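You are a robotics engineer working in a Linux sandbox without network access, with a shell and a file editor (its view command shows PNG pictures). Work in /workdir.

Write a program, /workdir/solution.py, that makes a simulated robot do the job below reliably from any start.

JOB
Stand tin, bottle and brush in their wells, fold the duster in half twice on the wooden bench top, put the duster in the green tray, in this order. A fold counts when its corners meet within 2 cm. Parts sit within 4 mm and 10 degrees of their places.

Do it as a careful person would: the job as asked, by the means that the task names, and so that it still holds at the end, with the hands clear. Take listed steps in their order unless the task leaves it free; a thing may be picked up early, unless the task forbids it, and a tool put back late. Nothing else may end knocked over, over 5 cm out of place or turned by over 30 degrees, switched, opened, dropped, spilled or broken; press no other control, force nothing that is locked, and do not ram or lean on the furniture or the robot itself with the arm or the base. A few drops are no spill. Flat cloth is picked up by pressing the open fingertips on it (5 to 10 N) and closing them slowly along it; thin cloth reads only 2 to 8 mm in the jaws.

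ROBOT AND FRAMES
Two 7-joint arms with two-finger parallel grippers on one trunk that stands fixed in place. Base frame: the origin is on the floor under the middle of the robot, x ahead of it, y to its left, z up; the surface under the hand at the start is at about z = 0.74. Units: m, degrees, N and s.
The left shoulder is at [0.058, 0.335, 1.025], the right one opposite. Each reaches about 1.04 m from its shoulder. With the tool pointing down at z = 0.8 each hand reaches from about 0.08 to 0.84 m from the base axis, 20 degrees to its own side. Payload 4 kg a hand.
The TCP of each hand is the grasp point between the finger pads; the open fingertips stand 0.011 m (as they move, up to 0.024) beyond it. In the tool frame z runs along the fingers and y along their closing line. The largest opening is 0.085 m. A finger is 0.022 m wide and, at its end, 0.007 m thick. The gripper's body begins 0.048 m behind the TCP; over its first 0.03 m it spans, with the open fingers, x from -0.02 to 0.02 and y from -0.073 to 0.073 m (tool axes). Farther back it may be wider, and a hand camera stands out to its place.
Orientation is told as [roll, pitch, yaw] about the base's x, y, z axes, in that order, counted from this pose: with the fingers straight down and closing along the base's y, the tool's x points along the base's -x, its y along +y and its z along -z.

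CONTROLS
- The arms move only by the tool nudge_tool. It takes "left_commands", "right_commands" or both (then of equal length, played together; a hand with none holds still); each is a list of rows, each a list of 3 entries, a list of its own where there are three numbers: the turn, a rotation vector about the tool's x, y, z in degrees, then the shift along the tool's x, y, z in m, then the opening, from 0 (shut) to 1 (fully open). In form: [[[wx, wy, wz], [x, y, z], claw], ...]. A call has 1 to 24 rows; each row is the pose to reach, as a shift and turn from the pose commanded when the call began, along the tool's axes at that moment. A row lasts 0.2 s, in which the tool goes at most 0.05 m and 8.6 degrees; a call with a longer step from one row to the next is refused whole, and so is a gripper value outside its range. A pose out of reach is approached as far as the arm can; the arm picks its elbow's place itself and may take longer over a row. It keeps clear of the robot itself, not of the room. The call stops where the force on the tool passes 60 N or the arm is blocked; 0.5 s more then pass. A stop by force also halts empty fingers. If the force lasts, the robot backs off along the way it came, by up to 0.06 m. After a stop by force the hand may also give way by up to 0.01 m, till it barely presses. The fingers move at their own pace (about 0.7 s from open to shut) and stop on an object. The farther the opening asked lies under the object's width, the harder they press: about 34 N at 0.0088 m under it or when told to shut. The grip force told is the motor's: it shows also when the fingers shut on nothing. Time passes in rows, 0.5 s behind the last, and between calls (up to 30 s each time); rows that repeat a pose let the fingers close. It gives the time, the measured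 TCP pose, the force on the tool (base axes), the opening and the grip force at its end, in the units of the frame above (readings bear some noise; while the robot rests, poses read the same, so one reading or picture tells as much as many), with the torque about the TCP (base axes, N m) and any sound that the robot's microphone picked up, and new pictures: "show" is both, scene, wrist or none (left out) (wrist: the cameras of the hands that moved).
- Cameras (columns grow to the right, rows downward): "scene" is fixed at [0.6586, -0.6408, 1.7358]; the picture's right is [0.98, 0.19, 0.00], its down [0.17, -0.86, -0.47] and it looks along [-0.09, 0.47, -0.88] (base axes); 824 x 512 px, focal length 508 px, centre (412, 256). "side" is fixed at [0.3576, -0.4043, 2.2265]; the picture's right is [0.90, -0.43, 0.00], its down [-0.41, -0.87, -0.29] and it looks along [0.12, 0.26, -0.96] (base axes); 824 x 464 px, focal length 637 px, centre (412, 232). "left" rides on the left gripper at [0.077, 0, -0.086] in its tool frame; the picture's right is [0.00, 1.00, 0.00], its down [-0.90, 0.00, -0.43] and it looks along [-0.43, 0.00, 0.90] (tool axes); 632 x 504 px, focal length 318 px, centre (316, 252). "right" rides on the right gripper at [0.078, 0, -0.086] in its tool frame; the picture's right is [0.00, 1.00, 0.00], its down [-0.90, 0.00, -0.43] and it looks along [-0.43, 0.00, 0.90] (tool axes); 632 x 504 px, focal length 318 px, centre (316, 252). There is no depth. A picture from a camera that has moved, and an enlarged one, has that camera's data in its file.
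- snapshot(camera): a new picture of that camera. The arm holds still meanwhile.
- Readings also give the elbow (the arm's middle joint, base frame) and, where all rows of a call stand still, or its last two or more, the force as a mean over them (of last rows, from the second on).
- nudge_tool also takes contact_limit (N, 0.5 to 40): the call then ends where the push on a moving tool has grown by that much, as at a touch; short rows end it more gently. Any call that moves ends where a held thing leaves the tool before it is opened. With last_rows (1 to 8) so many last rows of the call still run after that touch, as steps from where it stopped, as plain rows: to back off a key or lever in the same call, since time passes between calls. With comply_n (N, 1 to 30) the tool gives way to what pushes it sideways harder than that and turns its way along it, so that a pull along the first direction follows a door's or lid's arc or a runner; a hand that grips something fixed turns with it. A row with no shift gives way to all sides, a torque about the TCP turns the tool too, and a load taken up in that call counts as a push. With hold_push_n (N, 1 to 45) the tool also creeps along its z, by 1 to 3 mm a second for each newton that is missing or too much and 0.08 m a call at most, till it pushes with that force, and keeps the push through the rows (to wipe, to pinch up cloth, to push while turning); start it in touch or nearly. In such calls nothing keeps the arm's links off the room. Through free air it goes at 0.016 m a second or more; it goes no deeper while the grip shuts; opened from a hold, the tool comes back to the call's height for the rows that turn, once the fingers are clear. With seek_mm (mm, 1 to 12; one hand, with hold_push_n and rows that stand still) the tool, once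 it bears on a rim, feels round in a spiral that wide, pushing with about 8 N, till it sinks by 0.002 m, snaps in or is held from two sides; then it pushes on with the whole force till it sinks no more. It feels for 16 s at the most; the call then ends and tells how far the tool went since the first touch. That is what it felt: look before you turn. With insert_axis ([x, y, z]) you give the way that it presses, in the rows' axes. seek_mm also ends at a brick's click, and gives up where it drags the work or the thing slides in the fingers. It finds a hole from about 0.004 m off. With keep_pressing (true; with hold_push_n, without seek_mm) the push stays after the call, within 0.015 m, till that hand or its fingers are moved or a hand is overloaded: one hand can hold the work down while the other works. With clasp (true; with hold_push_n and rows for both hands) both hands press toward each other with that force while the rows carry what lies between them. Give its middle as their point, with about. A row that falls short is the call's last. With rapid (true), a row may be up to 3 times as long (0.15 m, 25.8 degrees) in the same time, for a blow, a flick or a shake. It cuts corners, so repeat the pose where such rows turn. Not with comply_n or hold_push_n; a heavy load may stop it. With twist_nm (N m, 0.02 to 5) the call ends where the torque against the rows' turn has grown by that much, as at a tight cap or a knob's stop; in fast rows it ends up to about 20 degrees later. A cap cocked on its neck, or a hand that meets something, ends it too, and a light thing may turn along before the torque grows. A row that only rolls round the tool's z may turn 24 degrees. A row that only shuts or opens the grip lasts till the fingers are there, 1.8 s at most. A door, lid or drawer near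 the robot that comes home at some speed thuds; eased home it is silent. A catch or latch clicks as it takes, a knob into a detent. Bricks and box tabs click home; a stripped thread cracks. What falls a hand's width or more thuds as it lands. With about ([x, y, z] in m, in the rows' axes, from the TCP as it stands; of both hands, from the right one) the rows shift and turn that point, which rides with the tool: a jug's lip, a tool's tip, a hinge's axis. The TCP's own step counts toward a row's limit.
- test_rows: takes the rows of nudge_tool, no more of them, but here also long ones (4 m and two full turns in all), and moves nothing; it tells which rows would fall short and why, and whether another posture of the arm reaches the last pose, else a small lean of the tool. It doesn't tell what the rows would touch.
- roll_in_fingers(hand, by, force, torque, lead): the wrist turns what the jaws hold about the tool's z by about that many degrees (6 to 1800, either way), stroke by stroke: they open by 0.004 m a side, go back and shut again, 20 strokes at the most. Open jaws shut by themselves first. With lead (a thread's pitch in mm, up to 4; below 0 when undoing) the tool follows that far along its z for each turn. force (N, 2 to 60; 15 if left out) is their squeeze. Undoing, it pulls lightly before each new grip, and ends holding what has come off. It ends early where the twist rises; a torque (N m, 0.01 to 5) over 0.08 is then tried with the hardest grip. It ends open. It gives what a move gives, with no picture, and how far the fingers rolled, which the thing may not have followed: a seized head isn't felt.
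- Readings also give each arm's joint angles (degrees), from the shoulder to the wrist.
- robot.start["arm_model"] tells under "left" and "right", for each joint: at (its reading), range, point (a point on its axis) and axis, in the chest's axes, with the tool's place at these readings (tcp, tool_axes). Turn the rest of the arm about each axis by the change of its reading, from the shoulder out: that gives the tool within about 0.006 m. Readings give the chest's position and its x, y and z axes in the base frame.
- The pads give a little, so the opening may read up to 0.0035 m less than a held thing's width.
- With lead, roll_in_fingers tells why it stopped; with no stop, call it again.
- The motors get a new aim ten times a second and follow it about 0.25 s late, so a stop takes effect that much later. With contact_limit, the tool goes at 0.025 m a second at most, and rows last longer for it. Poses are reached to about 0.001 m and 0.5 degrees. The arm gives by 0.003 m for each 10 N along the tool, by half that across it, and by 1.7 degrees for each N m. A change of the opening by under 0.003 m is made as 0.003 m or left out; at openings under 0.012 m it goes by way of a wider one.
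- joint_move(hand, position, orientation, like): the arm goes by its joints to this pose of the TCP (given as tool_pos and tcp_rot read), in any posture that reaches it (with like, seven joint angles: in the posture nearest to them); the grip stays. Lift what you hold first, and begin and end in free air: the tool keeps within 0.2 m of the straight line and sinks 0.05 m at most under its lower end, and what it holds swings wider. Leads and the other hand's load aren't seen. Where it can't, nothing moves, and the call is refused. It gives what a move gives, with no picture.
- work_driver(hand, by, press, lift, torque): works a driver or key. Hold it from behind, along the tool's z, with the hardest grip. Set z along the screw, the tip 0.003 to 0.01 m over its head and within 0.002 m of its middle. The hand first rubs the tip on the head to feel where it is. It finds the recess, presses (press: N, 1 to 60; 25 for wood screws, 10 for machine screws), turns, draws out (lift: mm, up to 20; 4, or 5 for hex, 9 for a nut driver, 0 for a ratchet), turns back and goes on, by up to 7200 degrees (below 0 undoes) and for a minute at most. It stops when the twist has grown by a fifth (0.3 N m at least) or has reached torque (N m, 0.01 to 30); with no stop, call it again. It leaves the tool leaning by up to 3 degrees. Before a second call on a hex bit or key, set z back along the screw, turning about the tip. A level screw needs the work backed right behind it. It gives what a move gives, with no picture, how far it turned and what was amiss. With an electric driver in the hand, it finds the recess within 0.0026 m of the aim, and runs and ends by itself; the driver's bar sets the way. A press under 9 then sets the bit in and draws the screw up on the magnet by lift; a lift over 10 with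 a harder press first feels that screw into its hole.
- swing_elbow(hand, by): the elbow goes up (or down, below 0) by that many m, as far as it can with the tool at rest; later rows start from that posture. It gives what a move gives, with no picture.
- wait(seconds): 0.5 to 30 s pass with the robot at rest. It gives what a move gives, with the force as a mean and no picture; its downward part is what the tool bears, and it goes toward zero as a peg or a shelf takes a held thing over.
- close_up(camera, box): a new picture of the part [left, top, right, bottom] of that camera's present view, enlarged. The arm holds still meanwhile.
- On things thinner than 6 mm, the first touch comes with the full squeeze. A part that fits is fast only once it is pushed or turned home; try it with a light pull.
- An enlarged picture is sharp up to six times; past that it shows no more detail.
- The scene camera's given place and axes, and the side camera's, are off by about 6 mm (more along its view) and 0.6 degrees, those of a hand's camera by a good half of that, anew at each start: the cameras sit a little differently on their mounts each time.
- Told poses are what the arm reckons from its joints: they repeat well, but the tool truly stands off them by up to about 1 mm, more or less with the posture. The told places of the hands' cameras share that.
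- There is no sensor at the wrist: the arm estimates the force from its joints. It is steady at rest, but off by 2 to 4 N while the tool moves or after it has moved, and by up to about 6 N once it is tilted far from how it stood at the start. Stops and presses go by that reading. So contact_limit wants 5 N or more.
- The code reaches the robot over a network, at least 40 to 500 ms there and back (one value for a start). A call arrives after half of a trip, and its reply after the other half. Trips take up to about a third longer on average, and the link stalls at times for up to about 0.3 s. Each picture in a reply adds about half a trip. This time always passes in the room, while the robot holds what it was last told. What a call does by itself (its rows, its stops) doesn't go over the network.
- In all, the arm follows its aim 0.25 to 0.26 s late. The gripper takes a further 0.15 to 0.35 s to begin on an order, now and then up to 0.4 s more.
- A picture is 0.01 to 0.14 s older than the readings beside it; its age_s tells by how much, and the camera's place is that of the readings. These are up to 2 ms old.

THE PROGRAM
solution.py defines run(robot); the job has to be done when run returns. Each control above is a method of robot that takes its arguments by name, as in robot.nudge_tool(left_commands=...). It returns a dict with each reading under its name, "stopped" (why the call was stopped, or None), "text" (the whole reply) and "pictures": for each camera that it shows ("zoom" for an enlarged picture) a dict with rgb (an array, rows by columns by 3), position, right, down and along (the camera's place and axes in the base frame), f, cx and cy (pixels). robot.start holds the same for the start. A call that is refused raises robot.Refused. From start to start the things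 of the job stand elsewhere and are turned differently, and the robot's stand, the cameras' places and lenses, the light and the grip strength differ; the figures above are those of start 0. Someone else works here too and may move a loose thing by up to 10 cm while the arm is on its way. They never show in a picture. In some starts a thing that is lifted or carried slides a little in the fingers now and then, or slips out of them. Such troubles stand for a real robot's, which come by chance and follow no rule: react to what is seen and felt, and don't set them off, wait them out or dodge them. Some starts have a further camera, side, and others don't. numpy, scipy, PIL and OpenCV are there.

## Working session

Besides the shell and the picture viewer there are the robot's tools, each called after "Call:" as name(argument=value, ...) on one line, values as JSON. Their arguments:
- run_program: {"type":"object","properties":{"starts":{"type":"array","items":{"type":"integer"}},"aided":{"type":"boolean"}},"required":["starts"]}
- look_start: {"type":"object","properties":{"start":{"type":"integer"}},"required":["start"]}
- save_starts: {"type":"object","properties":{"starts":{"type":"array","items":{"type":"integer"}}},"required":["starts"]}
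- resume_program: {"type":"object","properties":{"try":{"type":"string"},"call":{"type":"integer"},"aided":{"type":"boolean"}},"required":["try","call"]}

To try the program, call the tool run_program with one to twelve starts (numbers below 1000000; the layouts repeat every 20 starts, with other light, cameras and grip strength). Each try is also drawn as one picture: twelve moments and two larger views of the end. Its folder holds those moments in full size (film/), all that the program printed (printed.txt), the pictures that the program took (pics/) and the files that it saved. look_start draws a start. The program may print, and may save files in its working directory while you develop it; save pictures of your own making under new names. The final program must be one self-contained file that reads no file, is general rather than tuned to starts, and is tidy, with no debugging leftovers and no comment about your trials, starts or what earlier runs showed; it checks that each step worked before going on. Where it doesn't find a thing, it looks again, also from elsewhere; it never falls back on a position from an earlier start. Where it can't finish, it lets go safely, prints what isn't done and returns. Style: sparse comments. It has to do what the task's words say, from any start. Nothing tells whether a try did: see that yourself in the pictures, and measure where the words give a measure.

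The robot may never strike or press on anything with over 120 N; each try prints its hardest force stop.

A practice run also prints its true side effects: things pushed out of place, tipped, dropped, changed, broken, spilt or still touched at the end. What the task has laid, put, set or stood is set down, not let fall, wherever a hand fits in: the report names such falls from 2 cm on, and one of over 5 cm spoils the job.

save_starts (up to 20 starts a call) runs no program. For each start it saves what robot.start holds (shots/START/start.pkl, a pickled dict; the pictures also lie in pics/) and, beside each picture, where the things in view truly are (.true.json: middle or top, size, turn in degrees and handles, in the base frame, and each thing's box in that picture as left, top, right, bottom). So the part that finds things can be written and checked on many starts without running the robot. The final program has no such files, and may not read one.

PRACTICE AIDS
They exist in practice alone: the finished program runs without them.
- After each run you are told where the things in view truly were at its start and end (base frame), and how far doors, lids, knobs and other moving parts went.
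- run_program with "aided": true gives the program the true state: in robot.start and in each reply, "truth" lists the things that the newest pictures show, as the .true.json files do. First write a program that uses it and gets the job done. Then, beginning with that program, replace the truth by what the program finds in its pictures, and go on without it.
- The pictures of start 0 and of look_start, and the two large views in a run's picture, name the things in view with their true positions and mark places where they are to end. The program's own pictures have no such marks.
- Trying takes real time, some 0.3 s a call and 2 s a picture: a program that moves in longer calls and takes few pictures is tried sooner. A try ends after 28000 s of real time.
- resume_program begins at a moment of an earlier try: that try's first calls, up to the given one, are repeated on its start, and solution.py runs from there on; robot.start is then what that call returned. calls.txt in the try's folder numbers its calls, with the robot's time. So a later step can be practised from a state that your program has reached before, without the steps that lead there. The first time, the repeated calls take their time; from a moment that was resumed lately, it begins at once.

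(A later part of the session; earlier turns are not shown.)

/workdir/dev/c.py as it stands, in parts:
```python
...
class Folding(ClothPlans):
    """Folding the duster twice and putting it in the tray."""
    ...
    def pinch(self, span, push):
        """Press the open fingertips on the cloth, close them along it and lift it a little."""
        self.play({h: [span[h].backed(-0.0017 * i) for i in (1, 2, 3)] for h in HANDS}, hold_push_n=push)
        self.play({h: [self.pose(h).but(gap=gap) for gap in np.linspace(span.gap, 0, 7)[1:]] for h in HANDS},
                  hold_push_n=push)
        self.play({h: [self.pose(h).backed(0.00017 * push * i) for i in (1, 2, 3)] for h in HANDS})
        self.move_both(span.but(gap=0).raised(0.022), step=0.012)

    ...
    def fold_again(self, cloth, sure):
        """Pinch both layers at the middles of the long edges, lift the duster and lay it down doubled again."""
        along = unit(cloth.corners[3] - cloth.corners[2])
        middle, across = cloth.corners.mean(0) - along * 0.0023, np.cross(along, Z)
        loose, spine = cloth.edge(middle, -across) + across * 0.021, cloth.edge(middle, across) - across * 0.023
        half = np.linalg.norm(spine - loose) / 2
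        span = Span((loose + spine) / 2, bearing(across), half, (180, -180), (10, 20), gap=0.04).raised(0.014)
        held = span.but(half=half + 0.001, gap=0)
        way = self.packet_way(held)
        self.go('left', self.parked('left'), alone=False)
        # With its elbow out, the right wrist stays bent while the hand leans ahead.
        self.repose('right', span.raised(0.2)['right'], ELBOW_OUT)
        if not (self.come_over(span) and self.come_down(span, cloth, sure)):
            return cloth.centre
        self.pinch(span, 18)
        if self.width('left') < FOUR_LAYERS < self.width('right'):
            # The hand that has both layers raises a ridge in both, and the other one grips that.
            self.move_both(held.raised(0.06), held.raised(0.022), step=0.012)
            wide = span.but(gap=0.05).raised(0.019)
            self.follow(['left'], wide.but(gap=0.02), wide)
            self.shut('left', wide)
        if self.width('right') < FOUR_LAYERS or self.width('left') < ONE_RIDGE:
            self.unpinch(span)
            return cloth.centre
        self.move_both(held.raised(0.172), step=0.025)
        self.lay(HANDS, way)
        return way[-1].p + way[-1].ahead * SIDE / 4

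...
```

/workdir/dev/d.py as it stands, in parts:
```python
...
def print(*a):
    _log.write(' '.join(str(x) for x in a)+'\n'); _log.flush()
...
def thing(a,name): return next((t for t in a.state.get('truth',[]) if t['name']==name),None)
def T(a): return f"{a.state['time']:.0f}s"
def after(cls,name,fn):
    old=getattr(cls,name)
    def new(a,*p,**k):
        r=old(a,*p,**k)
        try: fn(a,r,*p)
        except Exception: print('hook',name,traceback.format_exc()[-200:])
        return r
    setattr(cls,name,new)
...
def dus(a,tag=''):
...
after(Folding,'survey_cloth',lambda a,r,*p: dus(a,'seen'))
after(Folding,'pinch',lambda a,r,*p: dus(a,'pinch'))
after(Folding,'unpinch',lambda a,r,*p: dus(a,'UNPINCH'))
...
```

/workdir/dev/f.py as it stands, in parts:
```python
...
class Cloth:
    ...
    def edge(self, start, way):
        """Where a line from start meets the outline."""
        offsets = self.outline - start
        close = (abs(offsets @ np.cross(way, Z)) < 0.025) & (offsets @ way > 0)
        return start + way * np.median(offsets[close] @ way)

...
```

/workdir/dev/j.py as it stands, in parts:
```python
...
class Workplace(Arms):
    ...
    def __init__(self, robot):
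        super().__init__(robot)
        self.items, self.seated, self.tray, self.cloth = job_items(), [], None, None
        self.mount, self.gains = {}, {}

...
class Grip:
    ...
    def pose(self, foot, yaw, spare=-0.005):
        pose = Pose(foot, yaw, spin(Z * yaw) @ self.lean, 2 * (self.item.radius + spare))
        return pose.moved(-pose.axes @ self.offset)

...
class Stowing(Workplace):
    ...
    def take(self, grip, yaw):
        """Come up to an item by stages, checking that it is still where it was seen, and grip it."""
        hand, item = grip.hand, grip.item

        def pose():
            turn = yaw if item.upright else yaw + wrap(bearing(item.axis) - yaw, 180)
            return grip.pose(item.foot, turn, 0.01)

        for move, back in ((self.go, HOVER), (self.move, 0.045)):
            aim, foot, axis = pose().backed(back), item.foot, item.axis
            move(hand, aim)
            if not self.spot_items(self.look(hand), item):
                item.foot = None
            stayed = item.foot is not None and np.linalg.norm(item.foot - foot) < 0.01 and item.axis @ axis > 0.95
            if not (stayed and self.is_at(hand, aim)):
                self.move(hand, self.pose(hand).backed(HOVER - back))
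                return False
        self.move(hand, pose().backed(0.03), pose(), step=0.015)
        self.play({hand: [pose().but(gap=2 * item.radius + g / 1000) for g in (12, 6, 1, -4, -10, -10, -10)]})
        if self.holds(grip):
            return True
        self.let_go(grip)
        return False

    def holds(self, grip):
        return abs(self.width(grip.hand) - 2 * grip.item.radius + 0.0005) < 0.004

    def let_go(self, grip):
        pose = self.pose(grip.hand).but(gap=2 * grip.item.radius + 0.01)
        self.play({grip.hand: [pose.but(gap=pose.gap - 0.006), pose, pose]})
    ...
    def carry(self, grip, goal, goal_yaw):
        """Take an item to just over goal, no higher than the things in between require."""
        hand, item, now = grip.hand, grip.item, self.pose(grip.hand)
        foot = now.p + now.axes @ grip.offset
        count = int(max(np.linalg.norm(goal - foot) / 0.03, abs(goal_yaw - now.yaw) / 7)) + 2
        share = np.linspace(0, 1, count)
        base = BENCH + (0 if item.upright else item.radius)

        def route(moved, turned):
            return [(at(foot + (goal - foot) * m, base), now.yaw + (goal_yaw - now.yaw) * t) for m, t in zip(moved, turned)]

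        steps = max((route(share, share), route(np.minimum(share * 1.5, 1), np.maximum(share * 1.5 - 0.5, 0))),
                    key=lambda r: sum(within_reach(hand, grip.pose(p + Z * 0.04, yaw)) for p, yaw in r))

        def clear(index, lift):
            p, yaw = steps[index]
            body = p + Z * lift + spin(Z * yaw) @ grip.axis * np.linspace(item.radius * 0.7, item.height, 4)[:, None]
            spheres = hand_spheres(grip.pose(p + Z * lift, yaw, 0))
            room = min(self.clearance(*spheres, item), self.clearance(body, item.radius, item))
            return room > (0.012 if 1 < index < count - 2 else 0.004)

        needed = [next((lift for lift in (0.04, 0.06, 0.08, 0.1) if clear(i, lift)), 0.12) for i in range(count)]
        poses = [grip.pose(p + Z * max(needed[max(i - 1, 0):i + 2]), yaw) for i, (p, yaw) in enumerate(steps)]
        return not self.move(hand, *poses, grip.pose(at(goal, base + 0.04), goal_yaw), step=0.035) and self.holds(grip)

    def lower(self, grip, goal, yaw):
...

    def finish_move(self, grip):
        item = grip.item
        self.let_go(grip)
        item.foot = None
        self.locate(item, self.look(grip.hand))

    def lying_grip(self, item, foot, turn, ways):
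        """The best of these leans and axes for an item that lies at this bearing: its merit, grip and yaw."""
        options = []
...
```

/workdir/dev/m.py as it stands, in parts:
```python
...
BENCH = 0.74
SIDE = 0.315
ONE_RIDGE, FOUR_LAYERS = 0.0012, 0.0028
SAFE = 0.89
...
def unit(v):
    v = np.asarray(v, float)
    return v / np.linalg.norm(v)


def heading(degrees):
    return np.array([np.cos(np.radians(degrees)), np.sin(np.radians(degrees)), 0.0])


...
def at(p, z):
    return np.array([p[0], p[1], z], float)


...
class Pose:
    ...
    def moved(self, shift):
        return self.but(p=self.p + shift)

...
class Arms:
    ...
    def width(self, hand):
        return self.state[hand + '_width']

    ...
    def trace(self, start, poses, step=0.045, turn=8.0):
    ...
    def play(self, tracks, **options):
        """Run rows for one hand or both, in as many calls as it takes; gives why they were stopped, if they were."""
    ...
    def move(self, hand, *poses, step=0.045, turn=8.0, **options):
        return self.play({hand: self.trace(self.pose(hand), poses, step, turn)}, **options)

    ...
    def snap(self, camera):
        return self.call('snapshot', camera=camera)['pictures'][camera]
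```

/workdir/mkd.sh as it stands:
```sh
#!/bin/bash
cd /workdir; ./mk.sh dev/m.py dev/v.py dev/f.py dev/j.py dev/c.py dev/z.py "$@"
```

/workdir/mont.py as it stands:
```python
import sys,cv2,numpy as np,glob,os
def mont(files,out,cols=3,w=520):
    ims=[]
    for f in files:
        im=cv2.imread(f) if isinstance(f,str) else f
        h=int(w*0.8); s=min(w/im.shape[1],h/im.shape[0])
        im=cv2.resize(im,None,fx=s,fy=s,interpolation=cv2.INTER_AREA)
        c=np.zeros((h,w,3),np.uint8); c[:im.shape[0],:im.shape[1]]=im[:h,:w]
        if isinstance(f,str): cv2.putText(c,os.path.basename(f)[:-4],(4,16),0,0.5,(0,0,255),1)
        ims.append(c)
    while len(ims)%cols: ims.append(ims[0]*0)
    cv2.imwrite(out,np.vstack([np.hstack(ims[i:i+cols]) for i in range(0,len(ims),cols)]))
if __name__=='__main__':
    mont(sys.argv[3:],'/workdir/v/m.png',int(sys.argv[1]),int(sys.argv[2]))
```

```bash
cd /workdir && cat dev/f.py; sed -n 1,121p dev/v.py
```

```text
def white_balance(view):
    """Channel gains that give the wood its standard colour."""
    grid = np.stack(np.meshgrid(np.arange(0.39, 0.68, 0.005), np.arange(-0.33, 0.28, 0.005), BENCH), -1)[:, :, 0]
    colours = sample(view.rgb, view.project(grid)).reshape(-1, 3)
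    red, green, blue = colours.T
    wood = (red > 70) & (red > green) & (green > 1.15 * blue) & (blue > 0.3 * red)
    return np.array([200, 155, 100]) / np.median(colours[wood], 0) if wood.sum() > 100 else 1.0


def best_rectangle(votes, size, z, yaws):
    """Centre and yaw of the level rectangle that holds most votes; votes are pairs of a view and an image."""
    cell = 0.004
    span = np.arange(-160, 161) * cell
    flat = np.stack(np.meshgrid(span, span, 0), -1)[:, :, 0]
    best = (-np.inf,)
    for yaw in yaws:
        grid = flat @ spin(Z * yaw).T + [0.53, -0.03, z]
        plan = sum(sample(np.float32(image), view.project(grid)) for view, image in votes)
        total = cv2.boxFilter(plan, -1, tuple(int(s / cell / 2) * 2 + 1 for s in size), normalize=False,
                              borderType=cv2.BORDER_CONSTANT)
        if total.max() > best[0]:
            best = total.max(), grid.reshape(-1, 3)[total.argmax()], yaw
    return best[1:]


def find_bench(views):
    votes = [(v, v.colours['wood'] - 0.5 * (v.colours['grey'] & (v.rgb[..., 1] > 110))) for v in views]
    centre, _ = best_rectangle(votes, TOP_SIZE, BENCH, [0])
    return centre[:2] - TOP_SIZE / 2, centre[:2] + TOP_SIZE / 2


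class Tray:
    HALF = np.array([0.1425, 0.1005])
    FLOOR, DECK, RIM = 0.004, 0.02, 0.0247

    def __init__(self, x, y, yaw):
        self.origin, self.yaw, self.axes = np.array([x, y, BENCH]), yaw, spin(Z * yaw)

    def point(self, local):
        return self.origin + np.asarray(local) @ self.axes.T

    def local(self, points):
        return (np.asarray(points) - self.origin) @ self.axes

    def well(self, item):
        return self.point([0.1019, item.well, self.FLOOR])

    @property
    def middle(self):
        return self.point([-0.04, 0, self.FLOOR])

    def distance(self, points):
        """How far points are from the walls and the deck."""
        local = self.local(points)
        outside = (abs(local[:, :2]) - self.HALF).max(1)
        level = np.where(outside > 0, outside, np.minimum(-outside - 0.003, 0.062 - local[:, 0]))
        return np.hypot(np.maximum(level, 0), np.maximum(local[:, 2] - self.RIM, 0))

    def outline(self, eye, margin=0.0):
        """The four sides as seen from eye, in the tray's axes."""
        sides = []
        for axis, side in product((0, 1), (1, -1)):
            ends = np.zeros((2, 3))
            ends[:, axis] = side * (self.HALF[axis] + margin)
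            ends[:, 1 - axis] = np.array([1, -1]) * (self.HALF[1 - axis] - 0.008)
            ends[:, 2] = 0 if side * self.local(eye)[axis] > self.HALF[axis] else self.RIM
            sides.append(pieces(*ends, 28))
        return np.array(sides)

    def deck_edges(self, empty):
        rims = [ring(item.radius + 0.001, self.DECK) + [0.1019, item.well, 0] for item in empty]
        parts = [np.stack([rim[:-1], rim[1:]], 1) for rim in rims]
        return np.concatenate(parts + [pieces([0.0621, -0.09, self.DECK], [0.0621, 0.09, self.DECK], 16)])

    def shows_in(self, view):
        """Whether the green in a picture ends at this outline, on two sides that meet at least."""
        inside, outside = (view.project(self.point(self.outline(view.place, d).mean(2))) for d in (-0.005, 0.005))
        right = (view.has('green', inside) & ~view.has('green', outside) & ~view.has('dark', outside)).sum(1)
        wrong = (view.has('wood', inside) | view.has('green', outside)).sum(1)
        return min(right[:2].max(), right[2:].max()) > 2 and (wrong < 2.5 + 0.2 * right).all()


def fit_tray(view, guess, empty, spans):
    """The tray moved onto the picture's edges, and the share of the deck's edges that were found."""
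    deck = guess.deck_edges(empty)
    model = np.concatenate([deck, *guess.outline(view.place)])
    found, hits = fit_edges(view, lambda p: view.project(Tray(*p).point(model)), np.r_[guess.origin[:2], guess.yaw],
                            np.array([0.01, 0.01, 3]), spans)
    tray = Tray(*found)
    seen = view.has('green', view.project(tray.point(deck.mean(1)))[None])[0]
    return tray, (hits[:len(deck)] & seen).sum() / max(seen.sum(), 12)


def find_tray(view, empty, guess=None):
    if guess is not None:
        tray, _ = fit_tray(view, guess, empty, (7, 4, 2, 2))
        if tray.shows_in(view):
            return tray
    votes = [(view, 1.0 * view.colours['green'] - view.colours['wood'])]
    centre, yaw = best_rectangle(votes, Tray.HALF * 2 + 0.004, BENCH + 0.018, range(0, 180, 3))
    fits = [fit_tray(view, Tray(*centre[:2], yaw + turn), empty, (9, 6, 4, 2, 2)) for turn in (0, 180)]
    tray, quality = max(fits, key=lambda fit: fit[1])
    return tray if quality > 0.6 and tray.shows_in(view) else None


class Shape:
    """A round body known by one colour; its slices are radius and height in mm, twice, and a colour."""

    def __init__(self, colour, slices):
        self.colour = colour
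        self.rings = np.array([np.r_[ring(r0, z0), ring(r1, z1)] for r0, z0, r1, z1, _ in slices]) / 1000
        self.marks = [{colour: 1, 'grey': 2, None: 3}[s[4]] for s in slices]
        self.radius, self.height = self.rings[..., 0].max(), self.rings[..., 2].max()
        self.mark_height = np.mean([r[:, 2] for r, mark in zip(self.rings, self.marks) if mark == 1][-1])

    def outline(self, view, foot, axis, sunk):
        side = unit(np.cross(axis, X if axis[2] > 0.5 else Z))
        return view.project(np.maximum(self.rings, [-1, -1, sunk]) @ [side, np.cross(axis, side), axis] + foot)

    def fit(self, view, placing, guess, steps, sunk=0.0):
        """Move the drawn body onto its colours in the picture; placing turns parameters into foot and axis."""
        pixels = self.outline(view, *placing(guess), sunk).reshape(-1, 2)
        if not view.covers(pixels.mean(0)):
            return (0, *placing(guess))
        margin = 0.02 * view.focal / np.linalg.norm(placing(guess)[0] - view.place)
        corner = pixels.min(0) - margin
        size = np.minimum(np.ptp(pixels, axis=0) + 2 * margin, 600)
        zoom = 220 / size.max()
        grid = np.stack(np.meshgrid(*(np.arange(int(s * zoom) + 1) / zoom for s in size)), -1) + corner
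        own = sample(np.float32(view.patches(self.colour) > 0), grid)
        grey = sample(np.float32(view.colours['grey']), grid)
        lit = np.maximum(own, 0.8 * sample(np.float32(view.colours['glare']), grid)) if self.colour == 'red' else own
        total = own.sum()

        def mismatch(params):
            foot, axis = placing(guess + params * steps)
            slices = np.int32(((self.outline(view, foot, axis, sunk) - corner) * zoom).clip(-1e4, 1e4) * 16)
            order = 1 if (view.place - foot) @ axis > self.height / 2 else -1
            image = np.zeros(own.shape, np.uint8)
            for points, mark in zip(slices[::order], self.marks[::order]):
                cv2.fillConvexPoly(image, cv2.convexHull(points), mark, shift=4)
            mine, pale = image == 1, image == 2
            shared = own[mine].sum()
            overlap = min(lit[mine].sum(), 5 * shared) / (mine.sum() + total - shared + 1)
            overlap *= ((slices > 0) & (slices < size * zoom * 16)).all(-1).mean()
            return 1 - overlap * (0.6 + 0.4 * (grey[pale].mean() if pale.any() else 1))

        count = len(guess)
        best = minimize(mismatch, np.zeros(count), method='Nelder-Mead', options={
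            'initial_simplex': np.r_[np.zeros((1, count)), np.eye(count)], 'xatol': 0.03, 'fatol': 0.002})
        foot, axis = placing(guess + best.x * steps)
        return (1 - best.fun) * (view.covers(self.outline(view, foot, axis, sunk)).mean() > 0.97), foot, axis

    def fit_standing(self, view, foot, sunk=0.0):
        return self.fit(view, lambda p: (at(p, foot[2]), Z), foot[:2], 0.003, sunk)

    def fit_lying(self, view, spot, turn):
        def placing(p):
            return at(p, spot[2]) - heading(p[2]) * self.mark_height, heading(p[2])

        return self.fit(view, placing, np.r_[spot[:2], turn], np.array([0.003, 0.003, 20]))

    def fit_leaning(self, view, pixel, z, turn, tilt):
        """For a body that leans on something, with its lowest point at this height."""
        def placing(p):
            axis = spin(np.cross(Z, heading(p[2])) * p[3]) @ Z
            low = self.rings[..., 2] * axis[2] - np.linalg.norm(self.rings[..., :2], axis=2) * np.hypot(*axis[:2])
            return at(p[:2] - axis[:2] * self.mark_height, z - low.min()), axis

        foot, axis = placing([0, 0, turn, tilt])
        spot = view.onto(pixel, foot[2] + axis[2] * self.mark_height)
        return self.fit(view, placing, np.r_[spot[:2], turn, tilt], np.array([0.003, 0.003, 25, 15]))


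class Item(Shape):
    """A thing for a well. tip is how high the fingertips grip it, crown what it looks like from right above."""

    def __init__(self, name, colour, slices, well, tip, crown=None):
        super().__init__(colour, slices)
        self.name, self.well, self.tip, self.crown = name, well, tip, crown
        self.foot, self.axis = None, Z

    def distance(self, points):
        along = (points - self.foot) @ self.axis
        across = np.linalg.norm(points - self.foot - along[:, None] * self.axis, axis=1)
        beside = across[:, None] - self.rings[..., 0].max(1)
        beyond = np.maximum(along[:, None] - self.rings[..., 2].max(1), -along[:, None])
        return np.hypot(np.maximum(beside, 0), np.maximum(beyond, 0)).min(1)

    @property
    def upright(self):
        return self.tilt < 10

    @property
    def tilt(self):
        return np.degrees(np.arccos(min(self.axis[2], 1)))

    def confirm(self, view, foot, sunk=0.0):
        return max((shape.fit_standing(view, foot, sunk) for shape in (self, self.crown) if shape), key=lambda f: f[0])

    def find(self, view, ground, may_lie):
        """The best match in a picture, standing or fallen: its score, foot and axis. ground gives heights."""
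        numbers = view.patches(self.colour)
        areas = np.bincount(numbers.ravel())
        fits = [self.confirm(view, self.foot) if self.foot is not None and self.upright else (0, None, Z)]
        for number in 1 + np.argsort(-areas[1:])[:4]:
            if areas[number] < 15 or max(fit[0] for fit in fits) > 0.72:
                break
            pixel = np.argwhere(numbers == number).mean(0)[::-1]
            spot = view.onto(pixel, BENCH + self.mark_height)
            z = ground(spot) or ground(view.onto(pixel, BENCH + self.radius))
            if z is None:
                continue
            fits.append(self.fit_standing(view, at(view.onto(pixel, z + self.mark_height), z)))
            if may_lie and fits[-1][0] < 0.72:
                fits += [self.fit_lying(view, view.onto(pixel, z + self.radius), turn) for turn in range(0, 360, 45)]
            if may_lie and max(fit[0] for fit in fits) < 0.72:
                leaning = (self.fit_leaning(view, pixel, BENCH + 0.002, *start)
                           for start in product(range(0, 360, 60), (35, 70)))
                fits += [(score - 0.1, foot, axis) for score, foot, axis in leaning]
        fits = [fit for fit in fits if not fit[0] or ground(fit[1] + fit[2] * self.height / 2)]
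        return max(fits, key=lambda fit: fit[0] + 0.08 * (fit[2][2] == 1), default=(0, None, Z))


def job_items():
    tin = [(24.5, 0, 24.5, 28, 'red'), (25, 28, 25, 36, None), (25, 36, 24.5, 36.7, 'grey'), (22.8, 37, 22.8, 37, 'red')]
    bottle = [(17, 0, 17, 58, 'grey'), (17, 58, 8, 69, 'grey'), (3, 83, 1.5, 98, 'yellow'), (9, 72, 9, 82, 'yellow')]
    brush = [(11, 0, 11, 30, 'orange'), (11, 30, 8.7, 51, 'orange'), (10, 51, 10, 65, None), (10, 65, 10.2, 86, 'grey')]
    return [Item('tin', 'red', tin, -0.0618, 0.020), Item('bottle', 'yellow', bottle, 0.0102, 0.033),
            Item('brush', 'orange', brush, 0.0702, 0.023, Shape('dark', [(10, 65, 10.2, 86, 'dark')]))]


class Cloth:
    """The duster's outline on a level surface: its four corners, anticlockwise from the near left one."""

    def __init__(self, outline, z, whole):
        (x, y), size, turn = cv2.minAreaRect(np.float32(outline[:, :2]))
        self.yaw = wrap(turn, 90)
        self.size = np.array(size if abs(wrap(turn - self.yaw, 180)) < 45 else size[::-1])
        self.centre, self.axes = np.array([x, y, z]), spin(Z * self.yaw)
        local = (outline - self.centre) @ self.axes
        self.corners = outline[[(local[:, :2] @ way).argmax() for way in ((-1, 1), (-1, -1), (1, -1), (1, 1))]]
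        self.fill = cv2.contourArea(np.float32(outline[:, :2])) / self.size.prod()
        self.outline, self.whole = outline, whole

    def side(self, index):
        return self.corners[index % 4], self.corners[(index + 1) % 4]

    def edge(self, start, way):
        """Where a line from start meets the outline."""
        offsets = self.outline - start
        close = (abs(offsets @ np.cross(way, Z)) < 0.025) & (offsets @ way > 0)
        return start + way * np.median(offsets[close] @ way)

    @property
    def folds(self):
        """How often it is folded in half, or None where its outline isn't neat."""
        for folds, shares, fill in ((0, (1, 1), 0.86), (1, (0.5, 1), 0.92), (2, (0.5, 0.5), 0.85)):
            if self.fill > fill and abs(self.size - SIDE * np.array(shares) - 0.006).max() < 0.028:
                return folds
        return None

    def still_lies(self, view, ground):
        """Whether a picture shows, on each side, blue just inside this outline and none just outside it."""
        shares = ((self.outline - self.centre) @ self.axes)[:, :2] / self.size
        sides = np.c_[shares, -shares].argmax(1)
        outward = np.array([X, Y, -X, -Y])[sides] @ self.axes.T
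        inside, outside = (view.project(self.outline + outward * d)[None] for d in (-0.01, 0.01))
        wrong = view.has('wood', inside) | view.has('blue', outside) & ground(self.outline + outward * 0.01)
        right = view.has('blue', inside) & view.has('wood', outside)
        wrong, right = (np.bincount(sides, found[0], 4) for found in (wrong, right))
        return right.sum() > 40 and (wrong < 15 + 0.3 * right).all()


def find_cloth(view, ground, z):
    """The duster; it is whole where neither the picture's edge nor the fingers cut it."""
    rows, columns = np.indices(view.raw.shape[:2])
    blue = view.colours['blue'] & ground(view.onto(np.stack([columns, rows], -1), z))
    contours, _ = cv2.findContours(np.uint8(binary_opening(blue, np.ones((3, 3)))), cv2.RETR_EXTERNAL,
                                   cv2.CHAIN_APPROX_NONE)
    pixels = max(contours, key=cv2.contourArea)[:, 0] if contours else []
    if len(pixels) < 100 or cv2.contourArea(pixels) < 1000:
        return None
    return Cloth(view.onto(pixels, z), z, view.covers(pixels).all() and pixels[:, 1].max() < view.centre[1] + 0.11 * view.focal)


class View:
    """A picture with its camera's true place and its pixels sorted by colour."""

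    def __init__(self, picture, mount=np.zeros(6), gains=1.0):
        axes = np.array([picture[k] for k in ('right', 'down', 'along')]).T
        self.place = picture['position'] + axes @ mount[:3]
        self.axes = axes @ spin(mount[3:])
        self.focal = picture['f']
        self.centre = np.array([picture['cx'], picture['cy']]) - 0.5
        self.raw, self.gains, self.numbered = picture['rgb'], gains, {}

    @cached_property
    def rgb(self):
        return cv2.GaussianBlur(self.raw.astype(np.float32), (0, 0), 0.7) * np.float32(self.gains)

    @cached_property
    def colours(self):
        hue, sat, value = cv2.split(cv2.cvtColor(self.rgb, cv2.COLOR_RGB2HSV))
        lit = value > 40
        green = (value > 20) & (hue > 70) & (hue < 170) & (sat > 0.2)
        grey = (sat < 0.38) & ~green
        return {'red': lit & (abs(wrap(hue)) < 15) & (sat > 0.45),
                'orange': lit & (hue > 16) & (hue < np.where(sat > 0.68, 33, 28.5)) & (sat > 0.6),
                'wood': lit & (hue > 27) & (hue < 38) & (sat > 0.39) & (sat < 0.62),
                'yellow': lit & (hue > 37.5) & (hue < 64) & (sat > 0.57),
                'blue': lit & (hue > 185) & (hue < 250) & (sat > 0.15),
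                'glare': (value > 150) & (grey | (abs(wrap(hue)) < 24)),
                'dark': grey & (value < 125), 'green': green, 'grey': grey}

    def patches(self, colour):
        """Numbered patches of a colour, lettering filled in, but for those that the picture's edge cuts."""
        if colour not in self.numbered:
            numbers, _ = label(binary_fill_holes(binary_opening(self.colours[colour], np.ones((2, 2)))))
            cut = np.r_[numbers[0], numbers[-1], numbers[:, 0], numbers[:, -1]]
            self.numbered[colour] = numbers * ~np.isin(numbers, cut)
        return self.numbered[colour]

    def has(self, colour, pixels):
        return sample(np.float32(self.colours[colour]), pixels) > 0.5

    def project(self, points):
        local = (np.asarray(points) - self.place) @ self.axes
        return local[..., :2] / np.maximum(local[..., 2:], 1e-3) * self.focal + self.centre

    def onto(self, pixels, z):
        flat = (np.asarray(pixels) - self.centre) / self.focal
        rays = flat @ self.axes[:, :2].T + self.axes[:, 2]
        return self.place + rays * (z - self.place[2]) / np.minimum(rays[..., 2:], -1e-3)

    def covers(self, pixels):
        return ((pixels > 2) & (pixels < np.array(self.raw.shape[1::-1]) - 3)).all(-1)

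    def contrast(self, edges, offsets):
        """Colour change across projected edge pieces, at offsets along their normals."""
        along = edges[:, 1] - edges[:, 0]
        normals = along[:, ::-1] * [1, -1] / (np.linalg.norm(along, axis=1, keepdims=True) + 1e-9)
        spots = edges.mean(1)[:, None] + normals[:, None] * offsets[:, None]
        step = sample(self.rgb, spots + normals[:, None] * 0.7) - sample(self.rgb, spots - normals[:, None] * 0.7)
        return np.linalg.norm(step, axis=2) * self.covers(spots), normals


def sample(image, pixels):
    pixels = np.float32(pixels)
    return cv2.remap(image, pixels[..., 0], pixels[..., 1], cv2.INTER_LINEAR)


def pieces(start, end, count):
    points = np.linspace(start, end, count + 1)
    return np.stack([points[:-1], points[1:]], 1)


def ring(radius, z, count=24):
    angles = np.linspace(0, 2 * np.pi, count + 1)
    return np.stack([radius * np.cos(angles), radius * np.sin(angles), np.full(count + 1, z)], 1)


def fit_edges(view, edges, guess, spread, spans):
    """Move a model's projected edges onto those of the picture; also gives which pieces found theirs."""
    found = guess
    for span in spans:
        offsets = np.arange(-span, span + 0.1, 0.25)
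        now = edges(found)
        strength, normals = view.contrast(now, offsets)
        peak = (strength * np.exp(-(offsets / span) ** 2 / 2)).argmax(1)
        top = strength[np.arange(len(peak)), peak]
        near = np.maximum(strength - 0.7 * top[:, None], 0) * (abs(offsets - offsets[peak][:, None]) < 1.6)
        target = now.mean(1) + normals * ((near @ offsets) / (near.sum(1) + 1e-9))[:, None]
        weight = np.clip(top / 12 - 0.3, 0, 1)

        def misses(params):
            return np.r_[((edges(params).mean(1) - target) * normals).sum(1) * weight, 0.2 * (params - guess) / spread]

        result = least_squares(misses, found, loss='cauchy', f_scale=span / 5, x_scale=spread)
        found = result.x
    return found, (weight > 0.3) & (abs(result.fun[:len(weight)]) < 0.8 * weight)


def pad_edges(width):
    one = np.concatenate([pieces([9.6, 7.7, 6], [9.7, 7.7, -23], 12), pieces([9.6, 2.5, 6], [9.9, 2.3, -23], 10),
                          pieces([9.6, 7.2, 9.15], [9.6, 3, 9.15], 6), pieces([9.8, 7.2, -25.85], [9.8, 3, -25.85], 6),
                          pieces([-12.5, 0.9, -25], [-12.3, 0.8, 4], 14), pieces([6, 0.8, 12.1], [-6, 0.8, 12.1], 8)])
    one = one / 1000 + [0, width / 2, 0]
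    return np.concatenate([one, one * [1, -1, 1]])


def camera_mount(picture, pose, width):
    """How far a hand's camera sits off its told place, from where it sees the open finger pads."""
    pads = pose.p + pad_edges(width) @ pose.axes.T
    told = View(picture)

    def score(shift):
        strength, _ = told.contrast(told.project(pads - told.axes @ shift), np.array([-1.5, 0, 1.5]))
        return np.sqrt(strength.max(1)).sum()

    steps = np.arange(-6, 7) * 0.0015
    shift = max(product(steps, steps, steps * 2), key=score)
    mount, _ = fit_edges(told, lambda m: View(picture, m).project(pads), np.r_[shift, 0, 0, 0],
                         np.repeat([0.004, 0.15], 3), (4, 3, 2, 2))
    return mount
```

```bash
cd /workdir && cp dev/c.py dev/c_direct3.py && cp dev/j.py dev/j_1.py && python3 - <<'E'
import re
c=open('dev/c.py').read()
c=c.replace("across * 0.021, cloth.edge(middle, across) - across * 0.023","across * 0.02, cloth.edge(middle, across) - across * 0.015")
old=c[c.index("        self.pinch(span, 18)"):c.index("        if self.width('right') < FOUR_LAYERS or")]
c=c.replace(old,"        self.pinch(span, 22)\n")
open('dev/c.py','w').write(c)
m=open('dev/m.py').read().replace("0.0012, 0.0028","0.0012, 0.0024"); open('dev/m.py','w').write(m)
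j=open('dev/j.py').read()
j=j.replace("""        return not self.move(hand, *poses, grip.pose(at(goal, base + 0.04), goal_yaw), step=0.035) and self.holds(grip)
""","""        rows = self.trace(now, poses + [grip.pose(at(goal, base + 0.04), goal_yaw)], 0.035)
        return all(not self.play({hand: rows[i:i + 2]}) and self.holds(grip) for i in range(0, len(rows), 2))
""")
j=j.replace("""        if self.holds(grip):
            return True
        self.let_go(grip)
        return False

    def holds(self, grip):
        return abs(self.width(grip.hand) - 2 * grip.item.radius + 0.0005) < 0.004

    def let_go(self, grip):
""","""        grip.width = self.width(hand)
        if abs(grip.width - 2 * item.radius + 0.0005) < 0.004:
            return True
        self.let_go(grip)
        return False

    def holds(self, grip):
        \"\"\"Whether the item is where it was in the fingers, which close further if it slides down.\"\"\"
        return grip.width - self.width(grip.hand) < 0.05 * grip.width

    def let_go(self, grip):
""")
open('dev/j.py','w').write(j)
E
grep -h -e ' touch ' -e 'let go' runs/047*/log.txt | head -5; ls runs/047_start313*/; grep -n "nudge" runs/047_start313*/calls.txt | sed -n 1,60p | cut -c1-200
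```

```text
34s tin let go seated w60.8 inhand[ -3.4  -0.9 125.3] tilt0 z4 well[1.  0.2]
55s bottle let go seated w44.4 inhand[ -1.9  -1.1 110.7] tilt0 z4 well[0.5 0.2]
80s brush let go seated w31.6 inhand[  0.2   0.3 106.5] tilt0 z4 well[0.6 1.3]
41s tin let go seated w60.1 inhand[ -6.1  -1.3 124.4] tilt0 z4 well[ 0.2 -0.4]
59s bottle let go NOT SEATED w44.5 inhand[ 49.9 -68.2 161.3] tilt0 z0 well[-115.8  568.2]
calls.txt
film
film.png
log.txt
pics
printed.txt
solution.py
1:1 5.8 s nudge_tool
2:2 6.7 s nudge_tool
5:5 14.2 s nudge_tool
7:7 15.7 s nudge_tool
9:9 17.1 s nudge_tool
10:10 19.3 s nudge_tool
11:11 24.3 s nudge_tool
12:12 27.9 s nudge_tool
14:14 28.8 s nudge_tool
15:15 31.3 s nudge_tool
16:16 33.3 s nudge_tool
17:17 34.3 s nudge_tool
18:18 35.2 s nudge_tool
20:20 41.1 s nudge_tool
21:21 42.6 s nudge_tool
23:23 43.8 s nudge_tool
25:25 45.6 s nudge_tool
26:26 48.2 s nudge_tool
27:27 52.5 s nudge_tool
29:29 53.4 s nudge_tool
30:30 55.4 s nudge_tool
31:31 57.4 s nudge_tool
32:32 58.5 s nudge_tool
33:33 59.5 s nudge_tool
35:35 64.0 s nudge_tool
37:37 65.4 s nudge_tool
39:39 67.1 s nudge_tool
40:40 69.4 s nudge_tool
41:41 74.2 s nudge_tool
43:43 76.6 s nudge_tool
45:45 78.4 s nudge_tool
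47:47 81.5 s nudge_tool
49:49 83.5 s nudge_tool
51:51 86.8 s nudge_tool
52:52 87.8 s nudge_tool
53:53 89.0 s nudge_tool
54:54 90.7 s nudge_tool
55:55 91.7 s nudge_tool
56:56 92.7 s nudge_tool
58:58 99.3 s nudge_tool
59:59 100.1 s nudge_tool
61:61 101.2 s nudge_tool
63:63 103.0 s nudge_tool
64:64 105.2 s nudge_tool
65:65 107.6 s nudge_tool
67:67 108.5 s nudge_tool
68:68 110.7 s nudge_tool
69:69 112.5 s nudge_tool
70:70 113.4 s nudge_tool
71:71 114.4 s nudge_tool
73:73 117.8 s nudge_tool
75:75 120.1 s nudge_tool
```

```bash
cd /workdir && python3 - <<'E'
j=open('dev/j.py').read()
a=j.index("        grip.width = self.width(hand)"); b=j.index("    def let_go(self, grip):")
j=j[:a]+'''        self.taken_width = self.width(hand)
        if self.has(grip):
            return True
        self.let_go(grip)
        return False

    def has(self, grip):
        return abs(self.width(grip.hand) - 2 * grip.item.radius + 0.0005) < 0.004

    def holds(self, grip):
        """Whether the item is still gripped by the same part; the opening changes where it slides far."""
        return abs(self.width(grip.hand) - self.taken_width) < 0.05 * self.taken_width

'''+j[b:]
j=j.replace('''    def finish_move(self, grip):
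        item = grip.item
        self.let_go(grip)
''','''    def finish_move(self, grip):
        """Let go of an item, but not in the air, and see where it is."""
        item, now = grip.item, self.pose(grip.hand)
        height = (now.p + now.axes @ grip.offset)[2] - BENCH - (0 if item.upright else item.radius)
        if height > 0.03 and self.has(grip):
            self.move(grip.hand, now.moved(-Z * height), step=0.005, contact_limit=6)
        self.let_go(grip)
''')
j=j.replace("self.mount, self.gains = {}, {}","self.mount, self.gains, self.taken_width = {}, {}, 0.0")
open('dev/j.py','w').write(j)
d=open('dev/d.py').read()
d=d.replace("after(Folding,'pinch',lambda a,r,*p: dus(a,'pinch'))","""_pinch0=Folding.pinch
def pinch0(a,span,push):
    t=thing(a,'duster') or getattr(a,'ld',None)
    if push>10 and t:
        C=np.array(t['own_corners']); u=unit(at(C[3]-C[2],0)); acr=np.cross(u,Z); b=C[2:].mean(0); tp=C[:2].mean(0); o=heading(span.turn)*span.half
        print('aim left in %.1f right in %.1f top %.1f along %.1f/%.1f'%tuple(1000*v for v in (SIDE/2-(span.p+o-b)@acr,(span.p-o-b)@acr,(span.p-o-tp)@acr,(span.p-b)@u,(span.p-tp)@u)))
    _pinch0(a,span,push); dus(a,'pinch')
    if push>10: a.snap('left')
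Folding.pinch=pinch0
after(Stowing,'carry',lambda a,r,g,*p: (not r or abs(a.width(g.hand)-a.taken_width)>.0005) and print(T(a),g.item.name,'CARRY',r,'%.1f->%.1f'%(a.taken_width*1000,a.width(g.hand)*1000)))""")
open('dev/d.py','w').write(d)
E
cat pm.py; ./mkd.sh dev/d.py
```

```text
import sys,glob,cv2
from mont import mont
fs=sorted(glob.glob(f'runs/{sys.argv[1]}_start*/p[0-9]_*.png'),key=lambda f:(f.split('_')[-1],f))
ims=[]
for f in fs:
    im=cv2.imread(f); cv2.putText(im,f.split('/')[1][-3:]+' '+f.split('/')[2][:-4],(4,190),0,.55,(0,255,255),2); ims.append(im)
mont(ims,'v/m.png',6,250)
```

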